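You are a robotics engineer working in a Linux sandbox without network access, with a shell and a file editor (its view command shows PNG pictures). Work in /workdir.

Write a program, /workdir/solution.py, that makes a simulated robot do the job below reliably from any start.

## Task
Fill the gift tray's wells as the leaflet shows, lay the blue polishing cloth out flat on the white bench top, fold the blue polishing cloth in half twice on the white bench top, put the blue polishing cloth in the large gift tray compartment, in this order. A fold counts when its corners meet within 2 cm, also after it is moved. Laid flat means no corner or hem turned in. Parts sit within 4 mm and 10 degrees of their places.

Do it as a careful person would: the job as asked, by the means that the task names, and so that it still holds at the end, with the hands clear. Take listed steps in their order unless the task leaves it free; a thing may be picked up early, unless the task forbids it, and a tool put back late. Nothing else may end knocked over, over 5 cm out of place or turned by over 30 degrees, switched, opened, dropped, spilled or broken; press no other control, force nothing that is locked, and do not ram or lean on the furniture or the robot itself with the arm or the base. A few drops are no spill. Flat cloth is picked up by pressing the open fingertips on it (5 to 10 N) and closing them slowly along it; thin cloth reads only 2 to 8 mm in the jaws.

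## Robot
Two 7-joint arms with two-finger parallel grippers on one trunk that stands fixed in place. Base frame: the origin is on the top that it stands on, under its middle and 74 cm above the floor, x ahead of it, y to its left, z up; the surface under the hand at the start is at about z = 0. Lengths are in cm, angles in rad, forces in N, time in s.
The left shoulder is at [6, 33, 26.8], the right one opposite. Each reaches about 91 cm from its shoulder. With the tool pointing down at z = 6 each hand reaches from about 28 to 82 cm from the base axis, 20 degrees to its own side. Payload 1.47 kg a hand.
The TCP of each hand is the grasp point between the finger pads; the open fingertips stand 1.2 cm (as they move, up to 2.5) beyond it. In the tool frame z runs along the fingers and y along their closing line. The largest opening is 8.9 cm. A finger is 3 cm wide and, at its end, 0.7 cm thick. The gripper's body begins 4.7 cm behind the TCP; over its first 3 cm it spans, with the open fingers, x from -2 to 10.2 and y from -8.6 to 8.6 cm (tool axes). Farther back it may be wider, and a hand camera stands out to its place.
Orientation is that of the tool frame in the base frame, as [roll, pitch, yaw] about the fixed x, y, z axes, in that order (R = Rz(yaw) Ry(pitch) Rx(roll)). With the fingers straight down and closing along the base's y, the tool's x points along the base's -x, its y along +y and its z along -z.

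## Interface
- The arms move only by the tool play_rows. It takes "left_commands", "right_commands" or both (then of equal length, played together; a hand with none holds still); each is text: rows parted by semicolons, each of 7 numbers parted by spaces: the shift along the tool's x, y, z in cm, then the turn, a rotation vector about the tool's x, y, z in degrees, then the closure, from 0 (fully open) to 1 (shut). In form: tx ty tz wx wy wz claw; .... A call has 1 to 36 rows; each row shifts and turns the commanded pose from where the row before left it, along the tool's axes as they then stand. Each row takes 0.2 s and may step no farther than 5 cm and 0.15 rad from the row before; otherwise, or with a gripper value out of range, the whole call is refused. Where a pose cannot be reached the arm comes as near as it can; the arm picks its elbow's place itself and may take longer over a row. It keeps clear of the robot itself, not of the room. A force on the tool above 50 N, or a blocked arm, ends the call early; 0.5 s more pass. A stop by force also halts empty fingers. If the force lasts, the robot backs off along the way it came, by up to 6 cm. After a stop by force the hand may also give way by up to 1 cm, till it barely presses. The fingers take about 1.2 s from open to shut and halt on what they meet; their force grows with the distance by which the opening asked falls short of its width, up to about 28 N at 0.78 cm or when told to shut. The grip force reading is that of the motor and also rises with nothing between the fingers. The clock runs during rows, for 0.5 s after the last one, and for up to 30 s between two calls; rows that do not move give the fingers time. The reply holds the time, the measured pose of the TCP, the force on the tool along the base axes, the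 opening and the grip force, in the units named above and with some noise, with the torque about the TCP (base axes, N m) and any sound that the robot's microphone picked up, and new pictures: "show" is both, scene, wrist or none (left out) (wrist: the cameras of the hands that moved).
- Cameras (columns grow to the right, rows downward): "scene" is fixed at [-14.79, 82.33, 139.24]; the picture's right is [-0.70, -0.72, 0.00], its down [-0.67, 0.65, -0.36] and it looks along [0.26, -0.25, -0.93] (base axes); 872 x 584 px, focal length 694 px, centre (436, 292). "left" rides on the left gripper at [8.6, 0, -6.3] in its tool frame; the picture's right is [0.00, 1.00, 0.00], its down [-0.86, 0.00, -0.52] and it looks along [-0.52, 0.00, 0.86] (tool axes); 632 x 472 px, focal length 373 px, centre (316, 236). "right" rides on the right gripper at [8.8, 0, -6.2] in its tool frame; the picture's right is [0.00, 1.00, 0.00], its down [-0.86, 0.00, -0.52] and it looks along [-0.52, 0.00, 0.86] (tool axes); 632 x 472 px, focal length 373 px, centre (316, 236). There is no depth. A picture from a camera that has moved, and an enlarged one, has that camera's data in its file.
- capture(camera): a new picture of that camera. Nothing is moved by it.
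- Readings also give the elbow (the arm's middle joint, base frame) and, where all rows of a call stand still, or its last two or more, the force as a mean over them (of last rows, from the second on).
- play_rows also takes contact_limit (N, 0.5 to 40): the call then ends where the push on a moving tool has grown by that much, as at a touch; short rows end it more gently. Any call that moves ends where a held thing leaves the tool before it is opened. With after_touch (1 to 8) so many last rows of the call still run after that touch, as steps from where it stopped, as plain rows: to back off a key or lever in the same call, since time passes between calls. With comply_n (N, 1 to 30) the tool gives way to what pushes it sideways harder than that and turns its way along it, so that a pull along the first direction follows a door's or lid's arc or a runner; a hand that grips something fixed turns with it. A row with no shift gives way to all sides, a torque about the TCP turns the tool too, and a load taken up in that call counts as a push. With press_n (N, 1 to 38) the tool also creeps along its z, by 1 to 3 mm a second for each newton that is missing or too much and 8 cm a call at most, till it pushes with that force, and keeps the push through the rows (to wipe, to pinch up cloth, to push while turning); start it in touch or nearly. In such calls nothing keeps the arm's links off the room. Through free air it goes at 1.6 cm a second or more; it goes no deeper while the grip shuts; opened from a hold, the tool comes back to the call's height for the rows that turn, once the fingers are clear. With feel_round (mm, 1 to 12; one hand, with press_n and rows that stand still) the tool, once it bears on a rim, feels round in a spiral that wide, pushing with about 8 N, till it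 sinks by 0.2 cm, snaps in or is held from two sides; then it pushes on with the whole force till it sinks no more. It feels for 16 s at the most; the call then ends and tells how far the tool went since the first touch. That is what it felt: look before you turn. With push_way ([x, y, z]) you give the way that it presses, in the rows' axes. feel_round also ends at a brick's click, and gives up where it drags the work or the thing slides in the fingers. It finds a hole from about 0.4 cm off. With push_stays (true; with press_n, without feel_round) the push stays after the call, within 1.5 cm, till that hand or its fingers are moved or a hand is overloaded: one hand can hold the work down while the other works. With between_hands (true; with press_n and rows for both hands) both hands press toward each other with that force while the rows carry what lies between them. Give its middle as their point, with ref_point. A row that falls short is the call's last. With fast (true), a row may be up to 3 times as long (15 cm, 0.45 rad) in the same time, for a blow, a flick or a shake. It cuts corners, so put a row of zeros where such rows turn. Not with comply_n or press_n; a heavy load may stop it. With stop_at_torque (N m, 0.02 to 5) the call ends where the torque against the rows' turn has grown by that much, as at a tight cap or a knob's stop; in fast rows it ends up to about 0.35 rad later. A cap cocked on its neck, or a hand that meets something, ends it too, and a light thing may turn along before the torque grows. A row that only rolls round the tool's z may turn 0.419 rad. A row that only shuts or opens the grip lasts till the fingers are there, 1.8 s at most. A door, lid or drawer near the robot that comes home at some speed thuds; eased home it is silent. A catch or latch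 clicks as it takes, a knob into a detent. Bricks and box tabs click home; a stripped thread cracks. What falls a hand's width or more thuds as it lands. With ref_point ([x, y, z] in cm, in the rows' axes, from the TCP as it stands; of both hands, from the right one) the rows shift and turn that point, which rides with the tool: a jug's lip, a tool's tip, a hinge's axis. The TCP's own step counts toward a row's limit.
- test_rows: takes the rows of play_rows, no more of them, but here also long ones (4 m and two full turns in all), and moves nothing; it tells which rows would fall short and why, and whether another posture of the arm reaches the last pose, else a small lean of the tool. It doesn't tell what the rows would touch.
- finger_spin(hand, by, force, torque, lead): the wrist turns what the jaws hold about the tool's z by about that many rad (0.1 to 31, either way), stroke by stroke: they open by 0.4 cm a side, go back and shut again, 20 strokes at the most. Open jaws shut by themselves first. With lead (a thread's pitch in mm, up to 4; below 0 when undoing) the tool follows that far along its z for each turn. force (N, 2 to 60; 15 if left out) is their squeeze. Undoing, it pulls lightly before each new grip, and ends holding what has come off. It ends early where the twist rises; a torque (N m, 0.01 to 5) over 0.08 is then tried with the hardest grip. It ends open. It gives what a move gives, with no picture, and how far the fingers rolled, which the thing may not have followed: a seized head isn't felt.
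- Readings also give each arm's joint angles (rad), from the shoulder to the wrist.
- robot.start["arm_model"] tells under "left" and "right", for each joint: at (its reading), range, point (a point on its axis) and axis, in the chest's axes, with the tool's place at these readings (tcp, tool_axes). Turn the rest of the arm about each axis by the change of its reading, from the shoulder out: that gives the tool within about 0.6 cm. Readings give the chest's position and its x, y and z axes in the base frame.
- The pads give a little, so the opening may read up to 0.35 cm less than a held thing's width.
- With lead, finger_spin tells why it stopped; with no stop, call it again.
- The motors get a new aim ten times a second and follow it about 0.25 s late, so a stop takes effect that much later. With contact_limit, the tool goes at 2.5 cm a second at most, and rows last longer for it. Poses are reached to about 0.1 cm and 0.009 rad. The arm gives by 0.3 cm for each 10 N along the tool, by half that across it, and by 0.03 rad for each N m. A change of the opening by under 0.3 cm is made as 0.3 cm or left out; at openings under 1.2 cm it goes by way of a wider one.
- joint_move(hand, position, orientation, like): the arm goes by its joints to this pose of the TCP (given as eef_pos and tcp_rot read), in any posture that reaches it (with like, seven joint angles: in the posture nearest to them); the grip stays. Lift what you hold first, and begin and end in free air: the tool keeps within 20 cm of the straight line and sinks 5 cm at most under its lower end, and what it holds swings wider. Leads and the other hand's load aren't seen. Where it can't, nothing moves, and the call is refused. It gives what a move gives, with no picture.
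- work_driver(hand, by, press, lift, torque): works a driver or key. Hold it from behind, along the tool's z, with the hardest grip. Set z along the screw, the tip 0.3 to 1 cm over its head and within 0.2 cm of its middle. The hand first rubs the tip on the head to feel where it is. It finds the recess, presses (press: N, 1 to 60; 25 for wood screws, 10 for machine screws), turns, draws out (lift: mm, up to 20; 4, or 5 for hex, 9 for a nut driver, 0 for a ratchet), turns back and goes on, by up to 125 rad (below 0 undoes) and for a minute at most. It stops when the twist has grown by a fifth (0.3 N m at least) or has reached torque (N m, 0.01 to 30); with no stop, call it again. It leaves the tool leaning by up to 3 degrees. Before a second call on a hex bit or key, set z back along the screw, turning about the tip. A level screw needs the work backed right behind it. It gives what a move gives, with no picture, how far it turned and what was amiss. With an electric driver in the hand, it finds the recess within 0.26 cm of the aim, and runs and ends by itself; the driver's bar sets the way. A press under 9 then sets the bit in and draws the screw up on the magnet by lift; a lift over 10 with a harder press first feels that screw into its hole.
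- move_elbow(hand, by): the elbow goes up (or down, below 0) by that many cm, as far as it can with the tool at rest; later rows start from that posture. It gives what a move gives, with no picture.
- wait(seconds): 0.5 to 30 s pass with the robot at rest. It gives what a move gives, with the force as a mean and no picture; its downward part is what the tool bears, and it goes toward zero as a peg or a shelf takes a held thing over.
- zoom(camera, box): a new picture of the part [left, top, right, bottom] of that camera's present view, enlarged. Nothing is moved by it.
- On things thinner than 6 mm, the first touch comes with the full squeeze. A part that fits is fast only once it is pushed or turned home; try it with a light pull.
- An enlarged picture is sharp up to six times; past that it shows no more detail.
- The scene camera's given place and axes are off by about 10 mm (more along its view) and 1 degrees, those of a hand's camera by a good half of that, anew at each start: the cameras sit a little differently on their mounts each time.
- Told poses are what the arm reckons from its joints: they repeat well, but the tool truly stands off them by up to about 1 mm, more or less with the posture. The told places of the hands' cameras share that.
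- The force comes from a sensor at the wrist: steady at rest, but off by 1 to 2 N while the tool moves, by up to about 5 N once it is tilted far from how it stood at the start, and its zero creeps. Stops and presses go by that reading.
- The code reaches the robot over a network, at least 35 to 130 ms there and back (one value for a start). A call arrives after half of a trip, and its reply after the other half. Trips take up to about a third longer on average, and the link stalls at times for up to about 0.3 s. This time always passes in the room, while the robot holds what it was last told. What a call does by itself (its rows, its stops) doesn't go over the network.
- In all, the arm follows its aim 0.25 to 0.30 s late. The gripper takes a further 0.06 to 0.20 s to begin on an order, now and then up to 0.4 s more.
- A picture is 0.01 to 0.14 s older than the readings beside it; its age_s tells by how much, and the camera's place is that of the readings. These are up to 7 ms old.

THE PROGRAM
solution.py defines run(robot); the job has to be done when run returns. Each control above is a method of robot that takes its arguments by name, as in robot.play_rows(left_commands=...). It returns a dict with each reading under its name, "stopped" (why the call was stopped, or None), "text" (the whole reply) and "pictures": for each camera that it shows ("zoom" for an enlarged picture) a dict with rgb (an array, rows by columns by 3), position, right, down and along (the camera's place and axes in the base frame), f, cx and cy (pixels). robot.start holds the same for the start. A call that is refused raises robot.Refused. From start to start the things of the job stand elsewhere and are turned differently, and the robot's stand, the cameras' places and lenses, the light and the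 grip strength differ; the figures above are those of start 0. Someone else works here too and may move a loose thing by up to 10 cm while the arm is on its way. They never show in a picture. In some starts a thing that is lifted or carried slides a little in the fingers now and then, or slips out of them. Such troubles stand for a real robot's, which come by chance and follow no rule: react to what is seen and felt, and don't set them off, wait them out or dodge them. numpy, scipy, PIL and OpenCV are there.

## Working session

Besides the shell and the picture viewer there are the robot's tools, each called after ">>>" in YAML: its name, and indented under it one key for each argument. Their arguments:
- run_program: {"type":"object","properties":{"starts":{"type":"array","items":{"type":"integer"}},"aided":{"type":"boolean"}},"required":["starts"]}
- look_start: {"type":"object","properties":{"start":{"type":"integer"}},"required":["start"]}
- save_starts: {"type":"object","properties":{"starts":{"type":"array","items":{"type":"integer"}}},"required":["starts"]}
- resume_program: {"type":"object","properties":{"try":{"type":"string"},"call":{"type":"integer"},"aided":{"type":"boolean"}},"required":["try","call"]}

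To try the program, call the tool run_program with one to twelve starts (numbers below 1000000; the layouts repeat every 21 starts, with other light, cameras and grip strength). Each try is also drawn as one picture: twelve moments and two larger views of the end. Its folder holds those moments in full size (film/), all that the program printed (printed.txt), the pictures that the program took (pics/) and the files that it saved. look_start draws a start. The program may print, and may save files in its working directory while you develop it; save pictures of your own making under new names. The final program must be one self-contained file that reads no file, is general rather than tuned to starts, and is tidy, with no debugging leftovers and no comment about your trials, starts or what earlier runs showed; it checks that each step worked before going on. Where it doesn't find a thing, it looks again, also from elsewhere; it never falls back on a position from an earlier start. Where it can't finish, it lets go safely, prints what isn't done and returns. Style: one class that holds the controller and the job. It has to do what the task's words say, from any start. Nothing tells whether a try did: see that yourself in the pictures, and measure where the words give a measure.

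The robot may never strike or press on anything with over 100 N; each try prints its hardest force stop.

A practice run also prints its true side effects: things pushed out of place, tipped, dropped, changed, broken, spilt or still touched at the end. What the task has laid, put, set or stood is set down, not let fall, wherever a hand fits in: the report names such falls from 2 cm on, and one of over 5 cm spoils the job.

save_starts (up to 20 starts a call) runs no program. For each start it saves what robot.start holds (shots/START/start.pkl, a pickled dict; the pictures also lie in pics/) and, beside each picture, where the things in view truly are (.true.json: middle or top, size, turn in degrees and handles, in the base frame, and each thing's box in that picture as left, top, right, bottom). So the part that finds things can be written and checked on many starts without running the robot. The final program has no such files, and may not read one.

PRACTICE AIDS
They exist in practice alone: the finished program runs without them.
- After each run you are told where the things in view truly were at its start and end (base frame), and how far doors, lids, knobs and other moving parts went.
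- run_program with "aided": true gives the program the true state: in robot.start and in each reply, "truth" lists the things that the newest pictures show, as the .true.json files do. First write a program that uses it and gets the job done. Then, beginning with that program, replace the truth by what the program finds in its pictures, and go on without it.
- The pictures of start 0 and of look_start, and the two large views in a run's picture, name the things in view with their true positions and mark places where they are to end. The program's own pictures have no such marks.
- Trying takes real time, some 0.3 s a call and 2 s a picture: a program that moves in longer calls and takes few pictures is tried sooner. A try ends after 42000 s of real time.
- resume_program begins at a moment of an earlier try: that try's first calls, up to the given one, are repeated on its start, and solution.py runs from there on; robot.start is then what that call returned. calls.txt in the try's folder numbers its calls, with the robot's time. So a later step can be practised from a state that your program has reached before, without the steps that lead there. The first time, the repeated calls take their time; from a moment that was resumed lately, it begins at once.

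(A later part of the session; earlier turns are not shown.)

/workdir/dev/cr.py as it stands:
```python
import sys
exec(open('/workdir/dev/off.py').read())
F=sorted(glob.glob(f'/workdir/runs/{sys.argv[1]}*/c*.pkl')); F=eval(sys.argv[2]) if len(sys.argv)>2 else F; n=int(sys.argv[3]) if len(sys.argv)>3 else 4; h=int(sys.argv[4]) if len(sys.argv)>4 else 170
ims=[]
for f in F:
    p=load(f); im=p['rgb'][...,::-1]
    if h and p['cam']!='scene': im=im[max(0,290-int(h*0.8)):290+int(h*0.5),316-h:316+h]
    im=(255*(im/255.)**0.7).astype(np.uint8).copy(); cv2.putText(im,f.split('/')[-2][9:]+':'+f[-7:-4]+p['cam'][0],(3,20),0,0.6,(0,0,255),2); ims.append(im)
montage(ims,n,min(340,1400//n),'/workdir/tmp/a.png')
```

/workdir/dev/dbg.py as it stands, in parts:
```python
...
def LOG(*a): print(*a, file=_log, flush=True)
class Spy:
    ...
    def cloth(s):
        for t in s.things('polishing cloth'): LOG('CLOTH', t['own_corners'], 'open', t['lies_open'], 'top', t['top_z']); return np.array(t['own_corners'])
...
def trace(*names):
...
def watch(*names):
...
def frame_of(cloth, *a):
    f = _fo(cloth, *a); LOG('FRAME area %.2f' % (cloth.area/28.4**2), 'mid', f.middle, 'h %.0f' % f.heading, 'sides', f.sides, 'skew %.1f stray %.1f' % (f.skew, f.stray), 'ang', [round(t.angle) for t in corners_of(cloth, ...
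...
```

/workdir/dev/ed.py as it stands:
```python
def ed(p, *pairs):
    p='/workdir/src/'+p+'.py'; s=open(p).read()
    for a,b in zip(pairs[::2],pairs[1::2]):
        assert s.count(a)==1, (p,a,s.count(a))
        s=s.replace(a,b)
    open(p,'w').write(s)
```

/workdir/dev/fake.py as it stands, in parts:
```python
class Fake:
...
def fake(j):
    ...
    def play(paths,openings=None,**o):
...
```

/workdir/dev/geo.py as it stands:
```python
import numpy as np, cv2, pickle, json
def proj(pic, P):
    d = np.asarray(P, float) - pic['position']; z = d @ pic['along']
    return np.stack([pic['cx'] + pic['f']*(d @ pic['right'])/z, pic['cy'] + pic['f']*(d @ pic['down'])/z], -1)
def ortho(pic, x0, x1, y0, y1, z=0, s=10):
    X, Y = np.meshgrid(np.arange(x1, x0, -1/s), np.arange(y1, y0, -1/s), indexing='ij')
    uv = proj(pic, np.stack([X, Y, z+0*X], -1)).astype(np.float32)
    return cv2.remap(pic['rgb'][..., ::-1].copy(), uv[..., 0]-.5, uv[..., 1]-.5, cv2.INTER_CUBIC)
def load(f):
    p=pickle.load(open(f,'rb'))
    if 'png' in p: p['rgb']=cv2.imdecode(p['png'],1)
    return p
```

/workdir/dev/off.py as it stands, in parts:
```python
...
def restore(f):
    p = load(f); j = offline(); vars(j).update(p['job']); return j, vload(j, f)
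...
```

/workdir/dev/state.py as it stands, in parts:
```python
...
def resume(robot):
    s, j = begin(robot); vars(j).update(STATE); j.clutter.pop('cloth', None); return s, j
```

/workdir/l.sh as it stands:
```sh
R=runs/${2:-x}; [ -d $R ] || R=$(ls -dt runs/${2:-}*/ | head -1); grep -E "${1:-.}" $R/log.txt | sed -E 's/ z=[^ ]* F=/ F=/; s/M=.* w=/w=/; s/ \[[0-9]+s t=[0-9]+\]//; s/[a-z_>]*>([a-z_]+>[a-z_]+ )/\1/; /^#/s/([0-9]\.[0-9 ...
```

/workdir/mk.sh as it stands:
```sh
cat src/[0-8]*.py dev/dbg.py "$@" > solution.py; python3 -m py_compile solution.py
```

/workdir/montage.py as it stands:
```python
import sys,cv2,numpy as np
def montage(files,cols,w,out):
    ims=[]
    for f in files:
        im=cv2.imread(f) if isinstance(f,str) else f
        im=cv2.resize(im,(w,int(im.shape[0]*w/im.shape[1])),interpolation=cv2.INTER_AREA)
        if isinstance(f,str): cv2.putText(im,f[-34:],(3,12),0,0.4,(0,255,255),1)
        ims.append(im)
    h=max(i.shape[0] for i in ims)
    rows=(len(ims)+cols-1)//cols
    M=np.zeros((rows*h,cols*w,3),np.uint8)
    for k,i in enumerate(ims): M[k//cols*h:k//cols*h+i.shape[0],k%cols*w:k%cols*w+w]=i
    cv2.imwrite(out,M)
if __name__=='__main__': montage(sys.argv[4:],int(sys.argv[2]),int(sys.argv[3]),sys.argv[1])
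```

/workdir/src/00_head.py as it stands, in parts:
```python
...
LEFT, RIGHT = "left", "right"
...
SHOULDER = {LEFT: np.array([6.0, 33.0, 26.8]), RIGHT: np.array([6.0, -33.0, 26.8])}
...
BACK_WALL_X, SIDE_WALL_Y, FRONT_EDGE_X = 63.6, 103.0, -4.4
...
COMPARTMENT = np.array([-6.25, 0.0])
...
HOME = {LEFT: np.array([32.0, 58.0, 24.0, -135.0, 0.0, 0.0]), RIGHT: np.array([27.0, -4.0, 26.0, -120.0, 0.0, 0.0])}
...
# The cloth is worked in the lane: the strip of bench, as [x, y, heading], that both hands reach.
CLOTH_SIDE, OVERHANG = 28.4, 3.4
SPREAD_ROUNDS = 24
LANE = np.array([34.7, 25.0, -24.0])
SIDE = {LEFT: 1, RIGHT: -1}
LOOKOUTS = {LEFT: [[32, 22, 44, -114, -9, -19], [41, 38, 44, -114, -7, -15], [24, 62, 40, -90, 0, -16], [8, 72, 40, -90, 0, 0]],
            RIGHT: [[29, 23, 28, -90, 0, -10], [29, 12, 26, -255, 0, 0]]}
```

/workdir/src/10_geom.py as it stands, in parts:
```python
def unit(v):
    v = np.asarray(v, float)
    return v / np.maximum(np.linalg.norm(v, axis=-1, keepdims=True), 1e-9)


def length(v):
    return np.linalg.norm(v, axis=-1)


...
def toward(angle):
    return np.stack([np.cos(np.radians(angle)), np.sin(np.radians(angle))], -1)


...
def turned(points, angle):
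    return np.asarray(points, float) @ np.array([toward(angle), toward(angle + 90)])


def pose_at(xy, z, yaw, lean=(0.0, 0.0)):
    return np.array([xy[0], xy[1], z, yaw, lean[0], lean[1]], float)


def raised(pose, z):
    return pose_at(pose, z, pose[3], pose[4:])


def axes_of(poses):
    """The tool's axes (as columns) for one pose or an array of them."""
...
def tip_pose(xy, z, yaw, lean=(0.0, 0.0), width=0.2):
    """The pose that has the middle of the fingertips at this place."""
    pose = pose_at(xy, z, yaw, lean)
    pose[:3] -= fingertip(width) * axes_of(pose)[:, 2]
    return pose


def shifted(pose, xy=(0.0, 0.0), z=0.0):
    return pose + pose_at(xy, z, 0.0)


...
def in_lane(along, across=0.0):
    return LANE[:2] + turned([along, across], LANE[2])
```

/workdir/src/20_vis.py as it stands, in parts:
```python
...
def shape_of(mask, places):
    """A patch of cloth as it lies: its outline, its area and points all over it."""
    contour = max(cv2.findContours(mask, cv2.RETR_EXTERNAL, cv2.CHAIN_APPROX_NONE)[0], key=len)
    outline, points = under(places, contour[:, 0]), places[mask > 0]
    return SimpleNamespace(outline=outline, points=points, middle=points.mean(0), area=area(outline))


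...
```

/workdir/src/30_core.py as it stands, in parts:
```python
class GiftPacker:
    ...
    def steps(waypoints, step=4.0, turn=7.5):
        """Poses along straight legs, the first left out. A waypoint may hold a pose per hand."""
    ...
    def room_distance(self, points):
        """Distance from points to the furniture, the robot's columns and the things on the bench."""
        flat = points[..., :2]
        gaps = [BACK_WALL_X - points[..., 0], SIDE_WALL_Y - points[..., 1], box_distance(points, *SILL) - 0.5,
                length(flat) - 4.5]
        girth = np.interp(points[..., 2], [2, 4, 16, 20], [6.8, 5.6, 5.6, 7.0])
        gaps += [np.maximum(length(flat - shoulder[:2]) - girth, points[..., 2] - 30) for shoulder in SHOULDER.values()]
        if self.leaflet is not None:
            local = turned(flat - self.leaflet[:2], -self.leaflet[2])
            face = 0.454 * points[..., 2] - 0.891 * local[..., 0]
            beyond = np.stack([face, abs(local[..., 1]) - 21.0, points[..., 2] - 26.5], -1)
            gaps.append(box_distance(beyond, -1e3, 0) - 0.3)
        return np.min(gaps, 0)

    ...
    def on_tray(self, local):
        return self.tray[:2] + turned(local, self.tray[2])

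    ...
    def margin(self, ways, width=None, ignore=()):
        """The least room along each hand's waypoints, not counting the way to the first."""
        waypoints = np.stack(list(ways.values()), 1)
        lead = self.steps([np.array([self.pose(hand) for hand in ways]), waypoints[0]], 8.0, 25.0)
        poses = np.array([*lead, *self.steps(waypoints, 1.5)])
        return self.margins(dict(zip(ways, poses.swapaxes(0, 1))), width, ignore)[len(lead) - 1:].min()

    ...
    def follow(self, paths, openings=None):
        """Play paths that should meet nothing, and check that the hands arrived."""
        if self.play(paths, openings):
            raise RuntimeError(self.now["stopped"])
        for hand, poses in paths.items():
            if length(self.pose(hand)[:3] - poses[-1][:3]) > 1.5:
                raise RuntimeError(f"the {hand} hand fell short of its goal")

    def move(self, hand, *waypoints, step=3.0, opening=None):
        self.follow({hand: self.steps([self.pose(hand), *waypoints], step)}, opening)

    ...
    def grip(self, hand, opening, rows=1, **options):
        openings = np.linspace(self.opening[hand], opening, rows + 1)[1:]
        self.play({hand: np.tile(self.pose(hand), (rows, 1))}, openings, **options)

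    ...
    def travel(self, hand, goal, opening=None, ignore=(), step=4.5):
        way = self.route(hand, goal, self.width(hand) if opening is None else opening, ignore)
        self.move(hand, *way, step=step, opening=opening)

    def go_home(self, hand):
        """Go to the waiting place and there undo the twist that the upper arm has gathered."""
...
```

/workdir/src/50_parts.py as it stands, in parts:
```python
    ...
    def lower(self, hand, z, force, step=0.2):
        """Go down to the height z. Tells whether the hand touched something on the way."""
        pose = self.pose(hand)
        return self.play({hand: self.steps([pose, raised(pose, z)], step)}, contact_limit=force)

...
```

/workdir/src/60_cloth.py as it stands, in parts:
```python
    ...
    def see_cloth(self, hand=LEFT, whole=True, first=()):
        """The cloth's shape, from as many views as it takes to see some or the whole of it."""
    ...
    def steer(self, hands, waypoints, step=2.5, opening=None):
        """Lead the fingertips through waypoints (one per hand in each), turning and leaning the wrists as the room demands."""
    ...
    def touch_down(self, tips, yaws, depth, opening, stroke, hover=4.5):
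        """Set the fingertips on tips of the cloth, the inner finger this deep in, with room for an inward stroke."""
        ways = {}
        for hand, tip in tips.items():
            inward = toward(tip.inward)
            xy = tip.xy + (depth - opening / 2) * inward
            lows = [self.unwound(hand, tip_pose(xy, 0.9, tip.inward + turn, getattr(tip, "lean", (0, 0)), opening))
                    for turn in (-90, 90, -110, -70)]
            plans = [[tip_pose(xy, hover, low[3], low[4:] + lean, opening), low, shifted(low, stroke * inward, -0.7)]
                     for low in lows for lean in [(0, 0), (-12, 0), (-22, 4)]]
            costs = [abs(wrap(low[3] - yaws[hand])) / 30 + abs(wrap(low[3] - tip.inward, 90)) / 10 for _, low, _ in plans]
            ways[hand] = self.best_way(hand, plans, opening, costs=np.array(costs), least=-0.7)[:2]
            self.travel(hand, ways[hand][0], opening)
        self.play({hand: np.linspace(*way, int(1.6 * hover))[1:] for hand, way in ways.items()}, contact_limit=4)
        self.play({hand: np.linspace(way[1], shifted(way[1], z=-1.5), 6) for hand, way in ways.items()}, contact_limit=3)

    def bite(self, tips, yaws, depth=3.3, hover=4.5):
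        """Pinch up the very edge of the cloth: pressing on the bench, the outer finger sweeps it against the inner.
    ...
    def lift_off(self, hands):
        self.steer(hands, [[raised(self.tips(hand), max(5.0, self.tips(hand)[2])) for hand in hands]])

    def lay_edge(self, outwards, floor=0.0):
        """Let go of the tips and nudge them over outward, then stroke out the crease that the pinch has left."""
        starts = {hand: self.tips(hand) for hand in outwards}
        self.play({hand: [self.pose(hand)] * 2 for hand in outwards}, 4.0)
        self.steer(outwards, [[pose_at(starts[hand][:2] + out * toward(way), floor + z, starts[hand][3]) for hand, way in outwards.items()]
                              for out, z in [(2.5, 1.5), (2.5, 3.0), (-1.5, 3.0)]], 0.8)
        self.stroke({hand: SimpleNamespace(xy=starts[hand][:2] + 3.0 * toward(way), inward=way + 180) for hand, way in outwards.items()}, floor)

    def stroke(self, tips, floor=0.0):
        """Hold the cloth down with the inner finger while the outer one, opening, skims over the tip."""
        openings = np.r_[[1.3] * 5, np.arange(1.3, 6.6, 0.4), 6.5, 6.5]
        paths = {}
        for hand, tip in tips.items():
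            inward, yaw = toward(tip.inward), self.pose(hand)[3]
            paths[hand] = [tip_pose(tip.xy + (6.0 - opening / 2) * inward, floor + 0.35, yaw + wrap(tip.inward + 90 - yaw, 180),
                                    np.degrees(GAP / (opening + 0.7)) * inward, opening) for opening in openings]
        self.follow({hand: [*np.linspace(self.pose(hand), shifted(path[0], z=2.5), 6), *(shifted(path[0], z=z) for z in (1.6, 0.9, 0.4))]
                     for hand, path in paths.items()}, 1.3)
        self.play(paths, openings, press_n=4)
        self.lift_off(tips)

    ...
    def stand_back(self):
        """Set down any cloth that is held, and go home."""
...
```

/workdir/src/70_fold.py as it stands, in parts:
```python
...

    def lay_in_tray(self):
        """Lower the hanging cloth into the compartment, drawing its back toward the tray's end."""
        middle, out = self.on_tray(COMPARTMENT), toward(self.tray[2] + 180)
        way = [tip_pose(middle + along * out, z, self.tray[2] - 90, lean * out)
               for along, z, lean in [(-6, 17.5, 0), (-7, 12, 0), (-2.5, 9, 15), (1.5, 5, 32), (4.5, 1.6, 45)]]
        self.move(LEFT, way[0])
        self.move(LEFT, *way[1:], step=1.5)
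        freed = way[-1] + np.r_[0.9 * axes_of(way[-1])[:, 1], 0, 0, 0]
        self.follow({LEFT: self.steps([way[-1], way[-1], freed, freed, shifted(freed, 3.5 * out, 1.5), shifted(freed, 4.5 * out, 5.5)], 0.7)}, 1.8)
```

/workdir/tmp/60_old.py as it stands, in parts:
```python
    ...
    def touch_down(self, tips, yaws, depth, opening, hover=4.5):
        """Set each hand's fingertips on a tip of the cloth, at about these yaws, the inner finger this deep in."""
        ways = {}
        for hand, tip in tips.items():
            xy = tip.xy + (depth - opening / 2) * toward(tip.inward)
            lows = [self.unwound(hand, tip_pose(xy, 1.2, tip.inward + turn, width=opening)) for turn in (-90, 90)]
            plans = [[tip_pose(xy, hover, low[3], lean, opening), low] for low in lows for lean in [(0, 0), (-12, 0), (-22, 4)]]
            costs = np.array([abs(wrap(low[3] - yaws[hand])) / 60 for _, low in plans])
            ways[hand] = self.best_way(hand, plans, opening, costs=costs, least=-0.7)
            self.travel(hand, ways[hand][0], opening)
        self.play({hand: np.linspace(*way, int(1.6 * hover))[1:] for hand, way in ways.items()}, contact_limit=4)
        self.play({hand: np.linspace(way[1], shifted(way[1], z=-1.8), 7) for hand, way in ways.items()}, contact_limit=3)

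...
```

```bash
cd /workdir; cp src/70_fold.py tmp/70_old.py; python3 - <<'E'
exec(open('/workdir/dev/ed.py').read())
ed('60_cloth',"GAP /","0.25 /","+ 3.0 * toward(way), inward","+ 3.8 * toward(way), inward",
"""getattr(tip, "lean", (0, 0)), opening))
                    for turn in""","""width=opening)) for turn in""","[(0, 0), (-12, 0), (-22, 4)]]","[(0, 0), (-12, 0), (-22, 4), (9, -5)]]")
ed('30_core',"[2, 4, 16, 20], [6.8, 5.6, 5.6, 7.0]","[2, 4, 11, 15], [6.8, 5.8, 5.8, 7.3]")
ed('00_head',"CLOTH_SIDE, OVERHANG = 28.4, 3.4","CLOTH_SIDE, OVERHANG = 28.4, 3.0")
s=open('src/70_fold.py').read(); tail=s[s.index('    def lay_in_tray'):]
open('src/70_fold.py','w').write('''
    # ------------------------------------------------------------------ folding and stowing the cloth

    def fold_away(self, frame):
        """Lay the two near corners on the far ones. Tells whether they could be taken."""
        tips = {hand: SimpleNamespace(xy=xy, inward=frame.heading - 45 * SIDE[hand]) for hand, xy in zip(SIDE, frame.corners[:1:-1])}
        if not self.bite(tips, {hand: tip.inward - 90 for hand, tip in tips.items()}):
            return False
        arc = [(0.06, 2.2, 0), (0.26, 6, 0), (0.5, 7.5, 8), (0.78, 5, 10), (1, 2.2, 3)]
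        way, arcs = toward(frame.heading), []
        for (hand, tip), goal in zip(tips.items(), frame.corners):
            start = self.tips(hand)
            held = start[:2] - tip.xy
            change = pose_at(goal + held - (2 * held @ way + SAG) * way - start[:2], 0, 90 * SIDE[hand])
            arcs.append([pose_at(start, z, start[3], -back * way) + share * change for share, z, back in arc])
        self.steer(SIDE, np.swapaxes(arcs, 0, 1), 1.8)
        self.lay_edge({hand: frame.heading + 45 * SIDE[hand] for hand in SIDE}, 0.25)
        return True

    def slide(self, *places):
        """Press on the folded cloth and slide it through places of [x, y, heading of its leading side]."""
        def pressing(x, y, lead):
            lean = np.interp(length([x, y] - SHOULDER[LEFT][:2]), [15, 28], [25, 0])
            return tip_pose((x, y), 0.3 + 1.5 * np.sin(np.radians(lean)), lead - 270, lean * toward(lead - 90), 5.0)

        flat = self.steps([pose_at(place, 0, place[2]) for place in [*places[:1] * 3, *places]], 2.0, 5.0)
        path = np.array([pressing(*pose[[0, 1, 3]]) for pose in flat])
        if self.margin({LEFT: path}, 5.0) < -0.7:
            raise RuntimeError("no room to slide the cloth")
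        self.travel(LEFT, shifted(path[0], z=2.5), 5.0)
        self.lower(LEFT, path[0][2] - 0.6, 3, 0.25)
        self.play({LEFT: shifted(path, z=self.pose(LEFT)[2] - path[0][2])}, press_n=4)
        self.lift_off([LEFT])

    def see_pack(self, xy, about):
        """The frame of the folded cloth that lies about there."""
        return frame_of(self.see_cloth(first=[pose_at(xy, 24, -90, (0, 18))]), about)

    def slide_to_edge(self, frame):
        """Slide the folded cloth between the arm's foot and the tray, till its frame's near side overhangs the bench.

        Gives the middles of that side and of the opposite one.
        """
        foot = SHOULDER[LEFT][1] + 6.3
        y = min(foot + 11.0, (foot + min(self.on_tray([-16.25, -10.0])[1], self.on_tray([-5.0, -10.0])[1])) / 2)
        size = frame.sides[1::2].mean()
        for _ in range(5):
            far, way = frame.corners[:2].mean(0), toward(frame.heading)
            spot, goal = np.r_[far - (size - 7) * way, frame.heading + 180], [FRONT_EDGE_X - OVERHANG + 7, y, 180]
            if (abs(spot - goal) < [0.5, 1.5, 4]).all():
                return far - size * way, far
            places = [[36, 37, 115], [27, y - 3, 160], [20, y, 180]] if spot[0] > 32 else [goal]
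            self.slide(spot, *places)
            frame = self.see_pack((places[-1][0] + size / 2 - 7, y + 3), 0)
        raise RuntimeError("the cloth couldn't be slid to the edge")

    def take_overhang(self, y):
        """Grip the overhanging cloth by its faces."""
        def beside(out, z, lean):
            return tip_pose((FRONT_EDGE_X - out, y), z, -90, (-lean, 0))

        self.travel(LEFT, beside(7.5, 8, 60), 6.0)
        self.move(LEFT, beside(7.5, 1.0, 78))
        self.play({LEFT: self.steps([self.pose(LEFT), beside(0.7, 0.1, 78)], 1.0)}, contact_limit=4)
        self.grip(LEFT, 0.0, 6)
        self.grip(LEFT, 0.0, 2)

    def fold_across(self, near, far):
        """Lay the doubled cloth's overhanging end on its other end."""
        self.take_overhang(near[1])
        start = self.tips(LEFT)[:2]
        change = far + (start - near) * [-1, 1] - [SAG2, 0] - start
        arc = [(0.06, 3.5, -60), (0.24, 8, -35), (0.5, 9.5, -5), (0.76, 7.5, 20), (0.94, 3.8, 38), (1, 1.6, 45)]
        self.steer([LEFT], [[pose_at(start + share * change, z, -90, (lean, 1.5 * z - 2))] for share, z, lean in arc], 1.8)
        self.slip_off(toward(0))

    def slip_off(self, out):
        """Open the leaning hand a little, and draw its lower finger out from under the cloth."""
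        pose = self.pose(LEFT)
        across = axes_of(pose)[:, 1]
        freed = pose + np.r_[0.9 * np.sign(across[2]) * across, 0, 0, 0]
        self.follow({LEFT: self.steps([pose, pose, freed, freed, shifted(freed, 3.5 * out, 1.0), shifted(freed, 4.5 * out, 5.5)], 0.7)}, 1.8)

    def lay_in_tray(self, near):
        """Lift the cloth by its overhanging back, and lower it into the compartment toward the tray's end."""
        self.take_overhang(near[1])
        self.move(LEFT, tip_pose((-3.4, near[1]), 6, -90, (-55, 0)), tip_pose((-1, near[1] + 3), 14, -90, (-20, 10)),
                  pose_at((0, 62), 21, -90), step=2.5)
        middle, out = self.on_tray(COMPARTMENT), toward(self.tray[2] + 180)
        way = [tip_pose(middle + along * out, z, self.tray[2] - 90, lean * out)
               for along, z, lean in [(-6, 17.5, 0), (-7, 12, 0), (-2.5, 9, 15), (1.5, 5, 32), (4.5, 1.6, 45)]]
        self.move(LEFT, way[0])
        self.move(LEFT, *way[1:], step=1.5)
        self.slip_off(out)
''')
E
cat > tmp/f1.py <<'E'
exec(open('/workdir/dev/off.py').read()); exec(open('/workdir/dev/fake.py').read())
SAG=0.4; SAG2=0.3
j,v=restore('/workdir/runs/066_start2/c006.pkl'); fake(j)
def sq(c,a,w,h):
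    X=np.dstack(np.meshgrid(np.arange(-20,70,.12),np.arange(-10,90,.12))); m=np.uint8((abs(turned(X-c,-a))<[w/2,h/2]).all(-1)); return shape_of(m,X)
j.rest=lambda *a:0
j.stand_back(); j.fold_away(frame_of(sq(LANE[:2],-24,28.8,28.8))); j.stand_back()
Q=[sq([27.4,50.3],0,28.8,14.4),sq([7,50.3],0,28.8,14.4),sq([14.2,50.3],0,14.4,14.4),sq([-0.2,50.3],0,14.4,14.4)]
def see(hand=LEFT,whole=True,first=()):
    j.go_home(hand); j.travel(hand,np.array([*first,*LOOKOUTS[hand]][0],float)); j.go_home(hand); return Q.pop(0)
j.see_cloth=see
j.fold_across(*j.slide_to_edge(frame_of(sq(in_lane(7),-24,14.4,28.8),-114))); j.lay_in_tray(j.slide_to_edge(j.see_pack((14,53),0))[0])
E
python3 tmp/f1.py | grep -v '_gh'
cat > dev/e38.py <<'E'
SAG=0.4; SAG2=0.3
@guarded
def run(robot):
    s, j = resume(robot); trace('hang', 'bite'); LOG('FILLED'); watch('fold_away>steer', 'fold_across', 'lay_in_tray')
    j.stand_back(); j.fold_away(frame_of(j.see_cloth())); j.stand_back()
    near, far = j.slide_to_edge(frame_of(j.see_cloth(), LANE[2]-90)); j.fold_across(near, far)
    j.lay_in_tray(j.slide_to_edge(j.see_pack(far+[-7,3], 0))[0])
    j.see_pack(j.on_tray(COMPARTMENT), j.tray[2])
E
sh mk.sh dev/state.py dev/e38.py
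```

```text
0s touch_down>travel m=1.4 [  28   43    7 -159    0    0]
0s touch_down>travel m=1.3 [ 17  18   7 -69   9  -5]
0s fold_away>bite>touch_down m=0.5 [  28   43    3 -159    0    0] [ 17  18   3 -69   0   0]
0s fold_away>bite>touch_down m=0.5 [  28   43    3 -159    0    0] [ 17  18   2 -69   0   0]
0s fold_away>bite m=0.7 [  29   41    3 -159    0    0] [ 19  19   2 -69   0   0]
0s fold_away>steer m=0.2 [ 50  31   5 -69  -3   1] [  40    9    5 -159   -3    1]
0s fold_away>lay_edge m=0.2 [ 50  31   5 -69  -3   1] [  40    9    5 -159   -3    1]
0s fold_away>lay_edge>steer m=0.4 [ 49  31   6 -68   8  12] [  40   11    6 -156   -6    2]
0s fold_away>lay_edge>stroke m=-1.1 [ 48  31   4 -69  -7  -3] [  40   11    4 -159   -3    7]
0s fold_away>lay_edge>stroke m=1.4 [ 51  32   3 -69  -2  -1] [  41    8    3 -159   -1    2]Traceback (most recent call last):
  File "/workdir/tmp/f1.py", line 7, in <module>
    j.stand_back(); j.fold_away(frame_of(sq(LANE[:2],-24,28.8,28.8))); j.stand_back()
                    ~~~~~~~~~~~^^^^^^^^^^^^^^^^^^^^^^^^^^^^^^^^^^^^^^
  File "src", line 1163, in fold_away
  File "src", line 1027, in lay_edge
  File "src", line 1040, in stroke
  File "src", line 1019, in lift_off
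  File "src", line 981, in steer
RuntimeError: no room to move the cloth
```

```bash
cd /workdir; cat > tmp/f4.py <<'E'
exec(open('/workdir/dev/off.py').read()); exec(open('/workdir/dev/fake.py').read())
j,v=restore('/workdir/runs/066_start2/c006.pkl'); fake(j); j.stand_back()
for h,c,yaw in [(LEFT,(51,32),-69),(RIGHT,(41,8),-159)]:
  for d in [(0,0),(2,-2),(2,2),(-3,-1)]:
    print(h,np.add(c,d),*[ 'z%.1f '%z+str(np.round([j.margin({h:[tip_pose(np.add(c,d),z,yaw,(l,0),4)]*2},4) for l in (0,-5,-10,-15)],1)) for z in (0.3,2,3,5)])
E
python3 tmp/f4.py | tail -8
```

```text
left [51 32] z0.3 [2.1 2.2 2.4 3. ] z2.0 [0.5 0.6 0.9 1.4] z3.0 [-0.4 -0.3 -0.   0.5] z5.0 [-1.9 -1.9 -1.6 -1.2]
left [53 30] z0.3 [1.7 1.8 2.1 2.6] z2.0 [-0.   0.1  0.4  1. ] z3.0 [-1.  -0.9 -0.6 -0. ] z5.0 [-3.  -2.9 -2.6 -2. ]
left [53 34] z0.3 [2.9 3.  3.3 3.8] z2.0 [1.6 1.7 1.9 2.4] z3.0 [0.9 1.  1.2 1.6] z5.0 [-0.2 -0.2 -0.   0.3]
left [48 31] z0.3 [1.8 1.9 2.2 3. ] z2.0 [0.1 0.3 0.6 1.3] z3.0 [-0.8 -0.7 -0.4  0.4] z5.0 [-2.6 -2.5 -2.2 -1.3]
right [41  8] z0.3 [1.1 1.9 2.6 3.1] z2.0 [0.1 1.2 2.3 2.9] z3.0 [-0.9  0.4  1.9  2.5] z5.0 [-2.8 -0.8  1.3  2.1]
right [43  6] z0.3 [0.1 0.9 1.6 2. ] z2.0 [-0.6  0.3  1.2  1.7] z3.0 [-1.  -0.6  0.9  1.5] z5.0 [-3.  -2.4 -0.2  0.9]
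right [43 10] z0.3 [-0.1  0.7  1.4  2. ] z2.0 [-1.   0.   0.9  1.6] z3.0 [-1.3 -0.6  0.7  1.3] z5.0 [-3.  -2.4 -0.2  0.7]
right [38  7] z0.3 [2.8 3.8 4.4 4.9] z2.0 [1.4 3.3 4.1 4.6] z3.0 [0.7 2.8 3.8 4.4] z5.0 [-0.5  2.   3.3  4. ]
```

```bash
cd /workdir; python3 - <<'E'
exec(open('/workdir/dev/ed.py').read())
ed('60_cloth',"""        self.steer(hands, [[raised(self.tips(hand), max(5.0, self.tips(hand)[2])) for hand in hands]])""",
'''        """Raise the fingers, leaning the wrists homeward and so away from the sill."""
        starts = {hand: self.tips(hand) for hand in hands}
        self.steer(hands, [[pose_at(start, max(z, start[2]), start[3], start[4:] + lean * unit(HOME[hand][:2] - start[:2]))
                            for hand, start in starts.items()] for z, lean in [(1.5, 0), (2.5, 10), (5.0, 18)]])''',
"[(2.5, 1.5), (2.5, 3.0), (-1.5, 3.0)]","[(2.5, 1.3), (2.5, 2.0), (-1.5, 2.0)]",
"shifted(path[0], z=2.5), 6), *(shifted(path[0], z=z) for z in (1.6, 0.9, 0.4))]","shifted(path[0], z=1.5), 6), *(shifted(path[0], z=z) for z in (1.2, 0.8, 0.4))]")
E
python3 tmp/f1.py | grep -v '_gh' | tail -n +8
```

```text
0s fold_away>lay_edge>steer m=0.2 [ 49  31   5 -66   1   2] [  40   11    5 -159    0    0]
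0s fold_away>lay_edge>stroke m=-0.2 [ 48  31   4 -69  -7  -3] [  40   11    4 -159   -3    7]
0s fold_away>lay_edge>stroke m=1.4 [ 51  32   3 -69  -2  -1] [  41    8    3 -159   -1    2]
0s stroke>lift_off>steer m=1.1 [ 51  32   7 -69 -12  14] [  40    8    7 -159  -14  -10]
6s slide>travel m=-0.7 [  44   29    5 -204    0    0]
0s slide_to_edge>slide>lower m=-0.5 [  44   29    3 -204    0    0]
0s slide_to_edge>slide m=1.9 [ 20  51   3 -90   0  11]
0s slide>lift_off>steer m=2.2 [ 21  51   7 -90  15  21]
0s see>travel m=9.2 [ 27  53  24 -90   0  18]
0s slide>travel m=2.3 [ 20  51   5 -90   0  11]
0s slide_to_edge>slide>lower m=2.2 [ 20  51   2 -90   0  11]
0s slide_to_edge>slide m=2.2 [  0  51   3 -90   0  18]
0s slide>lift_off>steer m=2.4 [  0  51   7 -90  18  23]
0s see>travel m=7.0 [  7  53  24 -90   0  18]
0s take_overhang>travel m=3.8 [-14  50   9 -90 -60   0]
0s fold_across>take_overhang m=7.5 [-14  50   2 -90 -78   0]
0s fold_across>take_overhang m=7.5 [ -8  50   1 -90 -78   0]
0s fold_across>take_overhang>grip m=7.6 [ -8  50   1 -90 -78   0]
0s fold_across>take_overhang>grip m=7.6 [ -8  50   1 -90 -78   0]
0s fold_across>steer m=1.9 [ 20  50   3 -90  45   0]
0s fold_across>slip_off m=5.6 [ 24  50  10 -90  45   0]
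0s see>travel m=7.3 [ 14  53  24 -90   0  18]
0s slide>travel m=2.4 [ 14  51   5 -90   0  17]
0s slide_to_edge>slide>lower m=2.3 [ 14  51   2 -90   0  17]
0s slide_to_edge>slide m=2.3 [  0  51   2 -90   0  18]
0s slide>lift_off>steer m=2.4 [  0  51   7 -90  18  23]
0s see>travel m=6.8 [  0  53  24 -90   0  18]
0s take_overhang>travel m=3.8 [-14  50   9 -90 -60   0]
0s lay_in_tray>take_overhang m=7.5 [-14  50   2 -90 -78   0]
0s lay_in_tray>take_overhang m=7.5 [ -8  50   1 -90 -78   0]
0s lay_in_tray>take_overhang>grip m=7.6 [ -8  50   1 -90 -78   0]
0s lay_in_tray>take_overhang>grip m=7.6 [ -8  50   1 -90 -78   0]
0s lay_in_tray m=5.3 [  0  62  21 -90   0   0]
0s lay_in_tray m=6.8 [ 17  79  20 -90   0   0]
0s lay_in_tray m=-1.0 [  4  79   3 -90 -45   0]
0s lay_in_tray>slip_off m=-1.1 [  0  79  10 -90 -45   0]
```

```bash
cd /workdir; sed -i 's/shifted(path\[0\], z=2.5), 5.0)/shifted(path[0], z=2.0), 5.0)/' src/70_fold.py; sh mk.sh dev/state.py dev/e38.py
```

```text
(no output)
```

>>> resume_program:
  try: "065_start2"
  call: 283
  aided: true

```text
start 2: the program ran to its end; ended at 681 s after 139 calls; force stops 0; side effects: none; picture: runs/075_start2/film.png
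truly, at the start (base frame, cm): gift tray middle [16.7, 78.7, 1.1], turned -90.0 degrees; napkin ring middle [36.5, 51.2, 1.4], turned -115.0 degrees; thimble middle [41.9, 33.0, 1.4], turned -81.0 degrees; napkin ring middle [31.8, 61.0, 1.4], turned -109.0 degrees; pill pot middle [33.7, 41.7, 1.6], turned -77.0 degrees; polish phial middle [24.8, 63.9, 2.6], turned -66.0 degrees; brooch mount middle [17.0, 93.6, 1.3], turned -89.0 degrees; blue polishing cloth middle [19.5, 44.7, 1.6], its own corners [[13.6, 49.4, 0.1], [9.6, 43.4, 1.0], [29.2, 41.0, 0.1], [22.7, 53.4, 0.1]], 26% lying open; white bench top top [29.6, 19.2, 0.0], turned -90.0 degrees; large gift tray compartment top [10.5, 78.7, 0.4], turned -90.0 degrees; yellow t-shirt middle [19.9, -7.1, 3.2], its own corners (two of the hem, then the upper outer ends) [[12.0, -7.5, 0.1], [19.2, -6.7, 0.1], [24.8, -16.9, 0.1], [14.4, 0.6, 0.1]], the middle of its top edge [28.3, -9.3, 0.5], 20% lying open
truly, at the end (base frame, cm): gift tray middle [16.7, 78.7, 1.1], turned -90.0 degrees; napkin ring middle [23.3, 72.2, 1.9], turned -145.0 degrees; thimble middle [23.3, 78.7, 1.9], turned -96.0 degrees; napkin ring middle [23.3, 85.1, 1.9], turned -123.0 degrees; pill pot middle [29.4, 85.2, 2.1], turned -123.0 degrees; polish phial middle [29.4, 78.6, 3.1], turned -66.0 degrees; brooch mount middle [29.4, 72.3, 1.8], turned -90.0 degrees; blue polishing cloth middle [10.3, 78.8, 1.6], its own corners [[15.9, 85.0, 1.1], [14.4, 84.8, 0.6], [17.2, 85.5, 0.6], [15.2, 83.9, 2.2]], 24% lying open; white bench top top [29.6, 19.2, 0.0], turned -90.0 degrees; large gift tray compartment top [10.5, 78.7, 0.4], turned -90.0 degrees; yellow t-shirt middle [19.9, -7.1, 3.2], its own corners (two of the hem, then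 the upper outer ends) [[12.0, -7.5, 0.1], [19.2, -6.7, 0.1], [24.8, -16.9, 0.1], [14.4, 0.6, 0.1]], the middle of its top edge [28.3, -9.3, 0.5], 20% lying open; leaflet middle [51.7, 72.5, 13.3], turned -93.0 degrees
```

```bash
cd /workdir; sh l.sh 'CLOTH|FRAME|!!|= |Error' 075_start2 | uniq;  python3 dev/cr.py 075_start2 "F[1:]" 6 0
```

```text
CLOTH [[15.2, 17.1, 0.1], [41.3, 7.1, 0.1], [53.0, 31.6, 0.3], [27.4, 42.7, 0.4]] open 0.98 top 0.9
FRAME area 1.02 mid [34.24 24.94] h -24 sides [29.05 28.88 28.66 28.53] skew 0.2 stray 1.6 ang [111, 103, 90, 156]
 = bite True 
CLOTH [[40.1, 8.9, 1.7], [41.2, 7.3, 0.1], [53.3, 31.4, 0.3], [49.5, 31.6, 2.5]] open 0.49 top 2.9
CLOTH [[40.6, 7.3, 2.0], [41.2, 7.3, 0.1], [53.3, 31.5, 0.3], [51.0, 31.9, 1.1]] open 0.5 top 2.0
CLOTH [[40.6, 6.1, 1.2], [41.2, 7.4, 0.2], [53.4, 31.5, 0.3], [51.7, 32.2, 0.4]] open 0.5 top 1.5
FRAME area 0.51 mid [40.87 22.04] h -115 sides [14.2 29.04 14.02 29.3 ] skew 0.2 stray 0.8 ang [98, 81, 85, 105]
CLOTH [[41.9, 52.3, 3.0], [41.3, 52.9, 1.4], [14.3, 57.8, 0.3], [14.3, 56.1, 0.4]] open 0.49 top 3.0
FRAME area 0.52 mid [27.39 48.96] h -8 sides [14.46 28.44 15.01 29.61] skew 0.1 stray 2.1 ang [102, 74, 81, 116]
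CLOTH [[21.4, 57.7, 1.7], [20.2, 57.5, 0.4], [-7.0, 56.9, -0.5], [-6.9, 55.2, 0.1]] open 0.49 top 1.7
FRAME area 0.52 mid [ 7.43 50.52] h 3 sides [14.41 29.43 14.83 28.21] skew 0.3 stray 0.8 ang [93, 73, 82, 107]
CLOTH [[21.4, 57.7, 1.7], [20.2, 57.5, 0.4], [-7.0, 56.9, -0.5], [-6.9, 55.2, 0.1]] open 0.49 top 1.7
CLOTH [[21.4, 57.7, 1.7], [20.2, 57.5, 0.4], [-7.2, 56.9, -0.1], [-6.9, 55.3, 0.4]] open 0.49 top 1.7
CLOTH [[21.5, 57.8, 1.2], [20.2, 57.5, 0.4], [20.8, 58.4, 2.2], [20.4, 57.0, 2.0]] open 0.25 top 3.9
CLOTH [[21.5, 57.9, 1.0], [20.2, 57.5, 0.1], [20.4, 58.4, 2.4], [20.4, 57.0, 1.8]] open 0.25 top 2.7
FRAME area 0.27 mid [14.73 50.96] h 5 sides [14.79 14.52 15.9 14.4 ] skew 0.3 stray 1.0 ang [150, 82, 90, 86]
CLOTH [[7.0, 56.5, 1.0], [5.7, 56.3, 0.1], [6.0, 57.1, 2.4], [5.9, 55.8, 1.8]] open 0.24 top 2.7
FRAME area 0.27 mid [-0.18 50.07] h 0 sides [14.56 14.32 15.84 14.28] skew 0.0 stray 0.9 ang [149, 86, 90, 86]
CLOTH [[7.0, 56.5, 1.0], [5.7, 56.3, 0.1], [6.0, 57.1, 2.4], [5.9, 55.8, 1.8]] open 0.24 top 2.7
CLOTH [[7.0, 56.5, 1.0], [5.7, 56.3, 0.1], [5.9, 57.1, 2.3], [5.8, 55.7, 1.8]] open 0.24 top 2.7
CLOTH [[-0.5, 68.4, 5.9], [-2.0, 67.9, 7.3], [1.1, 69.1, 6.8], [0.1, 67.7, 6.7]] open 0.07 top 20.8
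CLOTH [[15.6, 85.2, 5.0], [14.2, 84.7, 6.5], [17.4, 85.9, 5.8], [16.3, 84.4, 5.8]] open 0.07 top 20.0
CLOTH [[15.8, 85.0, 1.3], [14.4, 84.8, 0.6], [17.2, 85.5, 0.7], [15.1, 83.9, 2.2]] open 0.24 top 3.5
CLOTH [[15.9, 85.0, 1.1], [14.4, 84.8, 0.6], [17.2, 85.5, 0.6], [15.2, 83.9, 2.2]] open 0.24 top 3.4
FRAME area 0.24 mid [10.44 76.76] h 1 sides [12.53 16.1 13.51 13.93] skew 0.8 stray 1.1 ang [86, 91, 103, 90]
```

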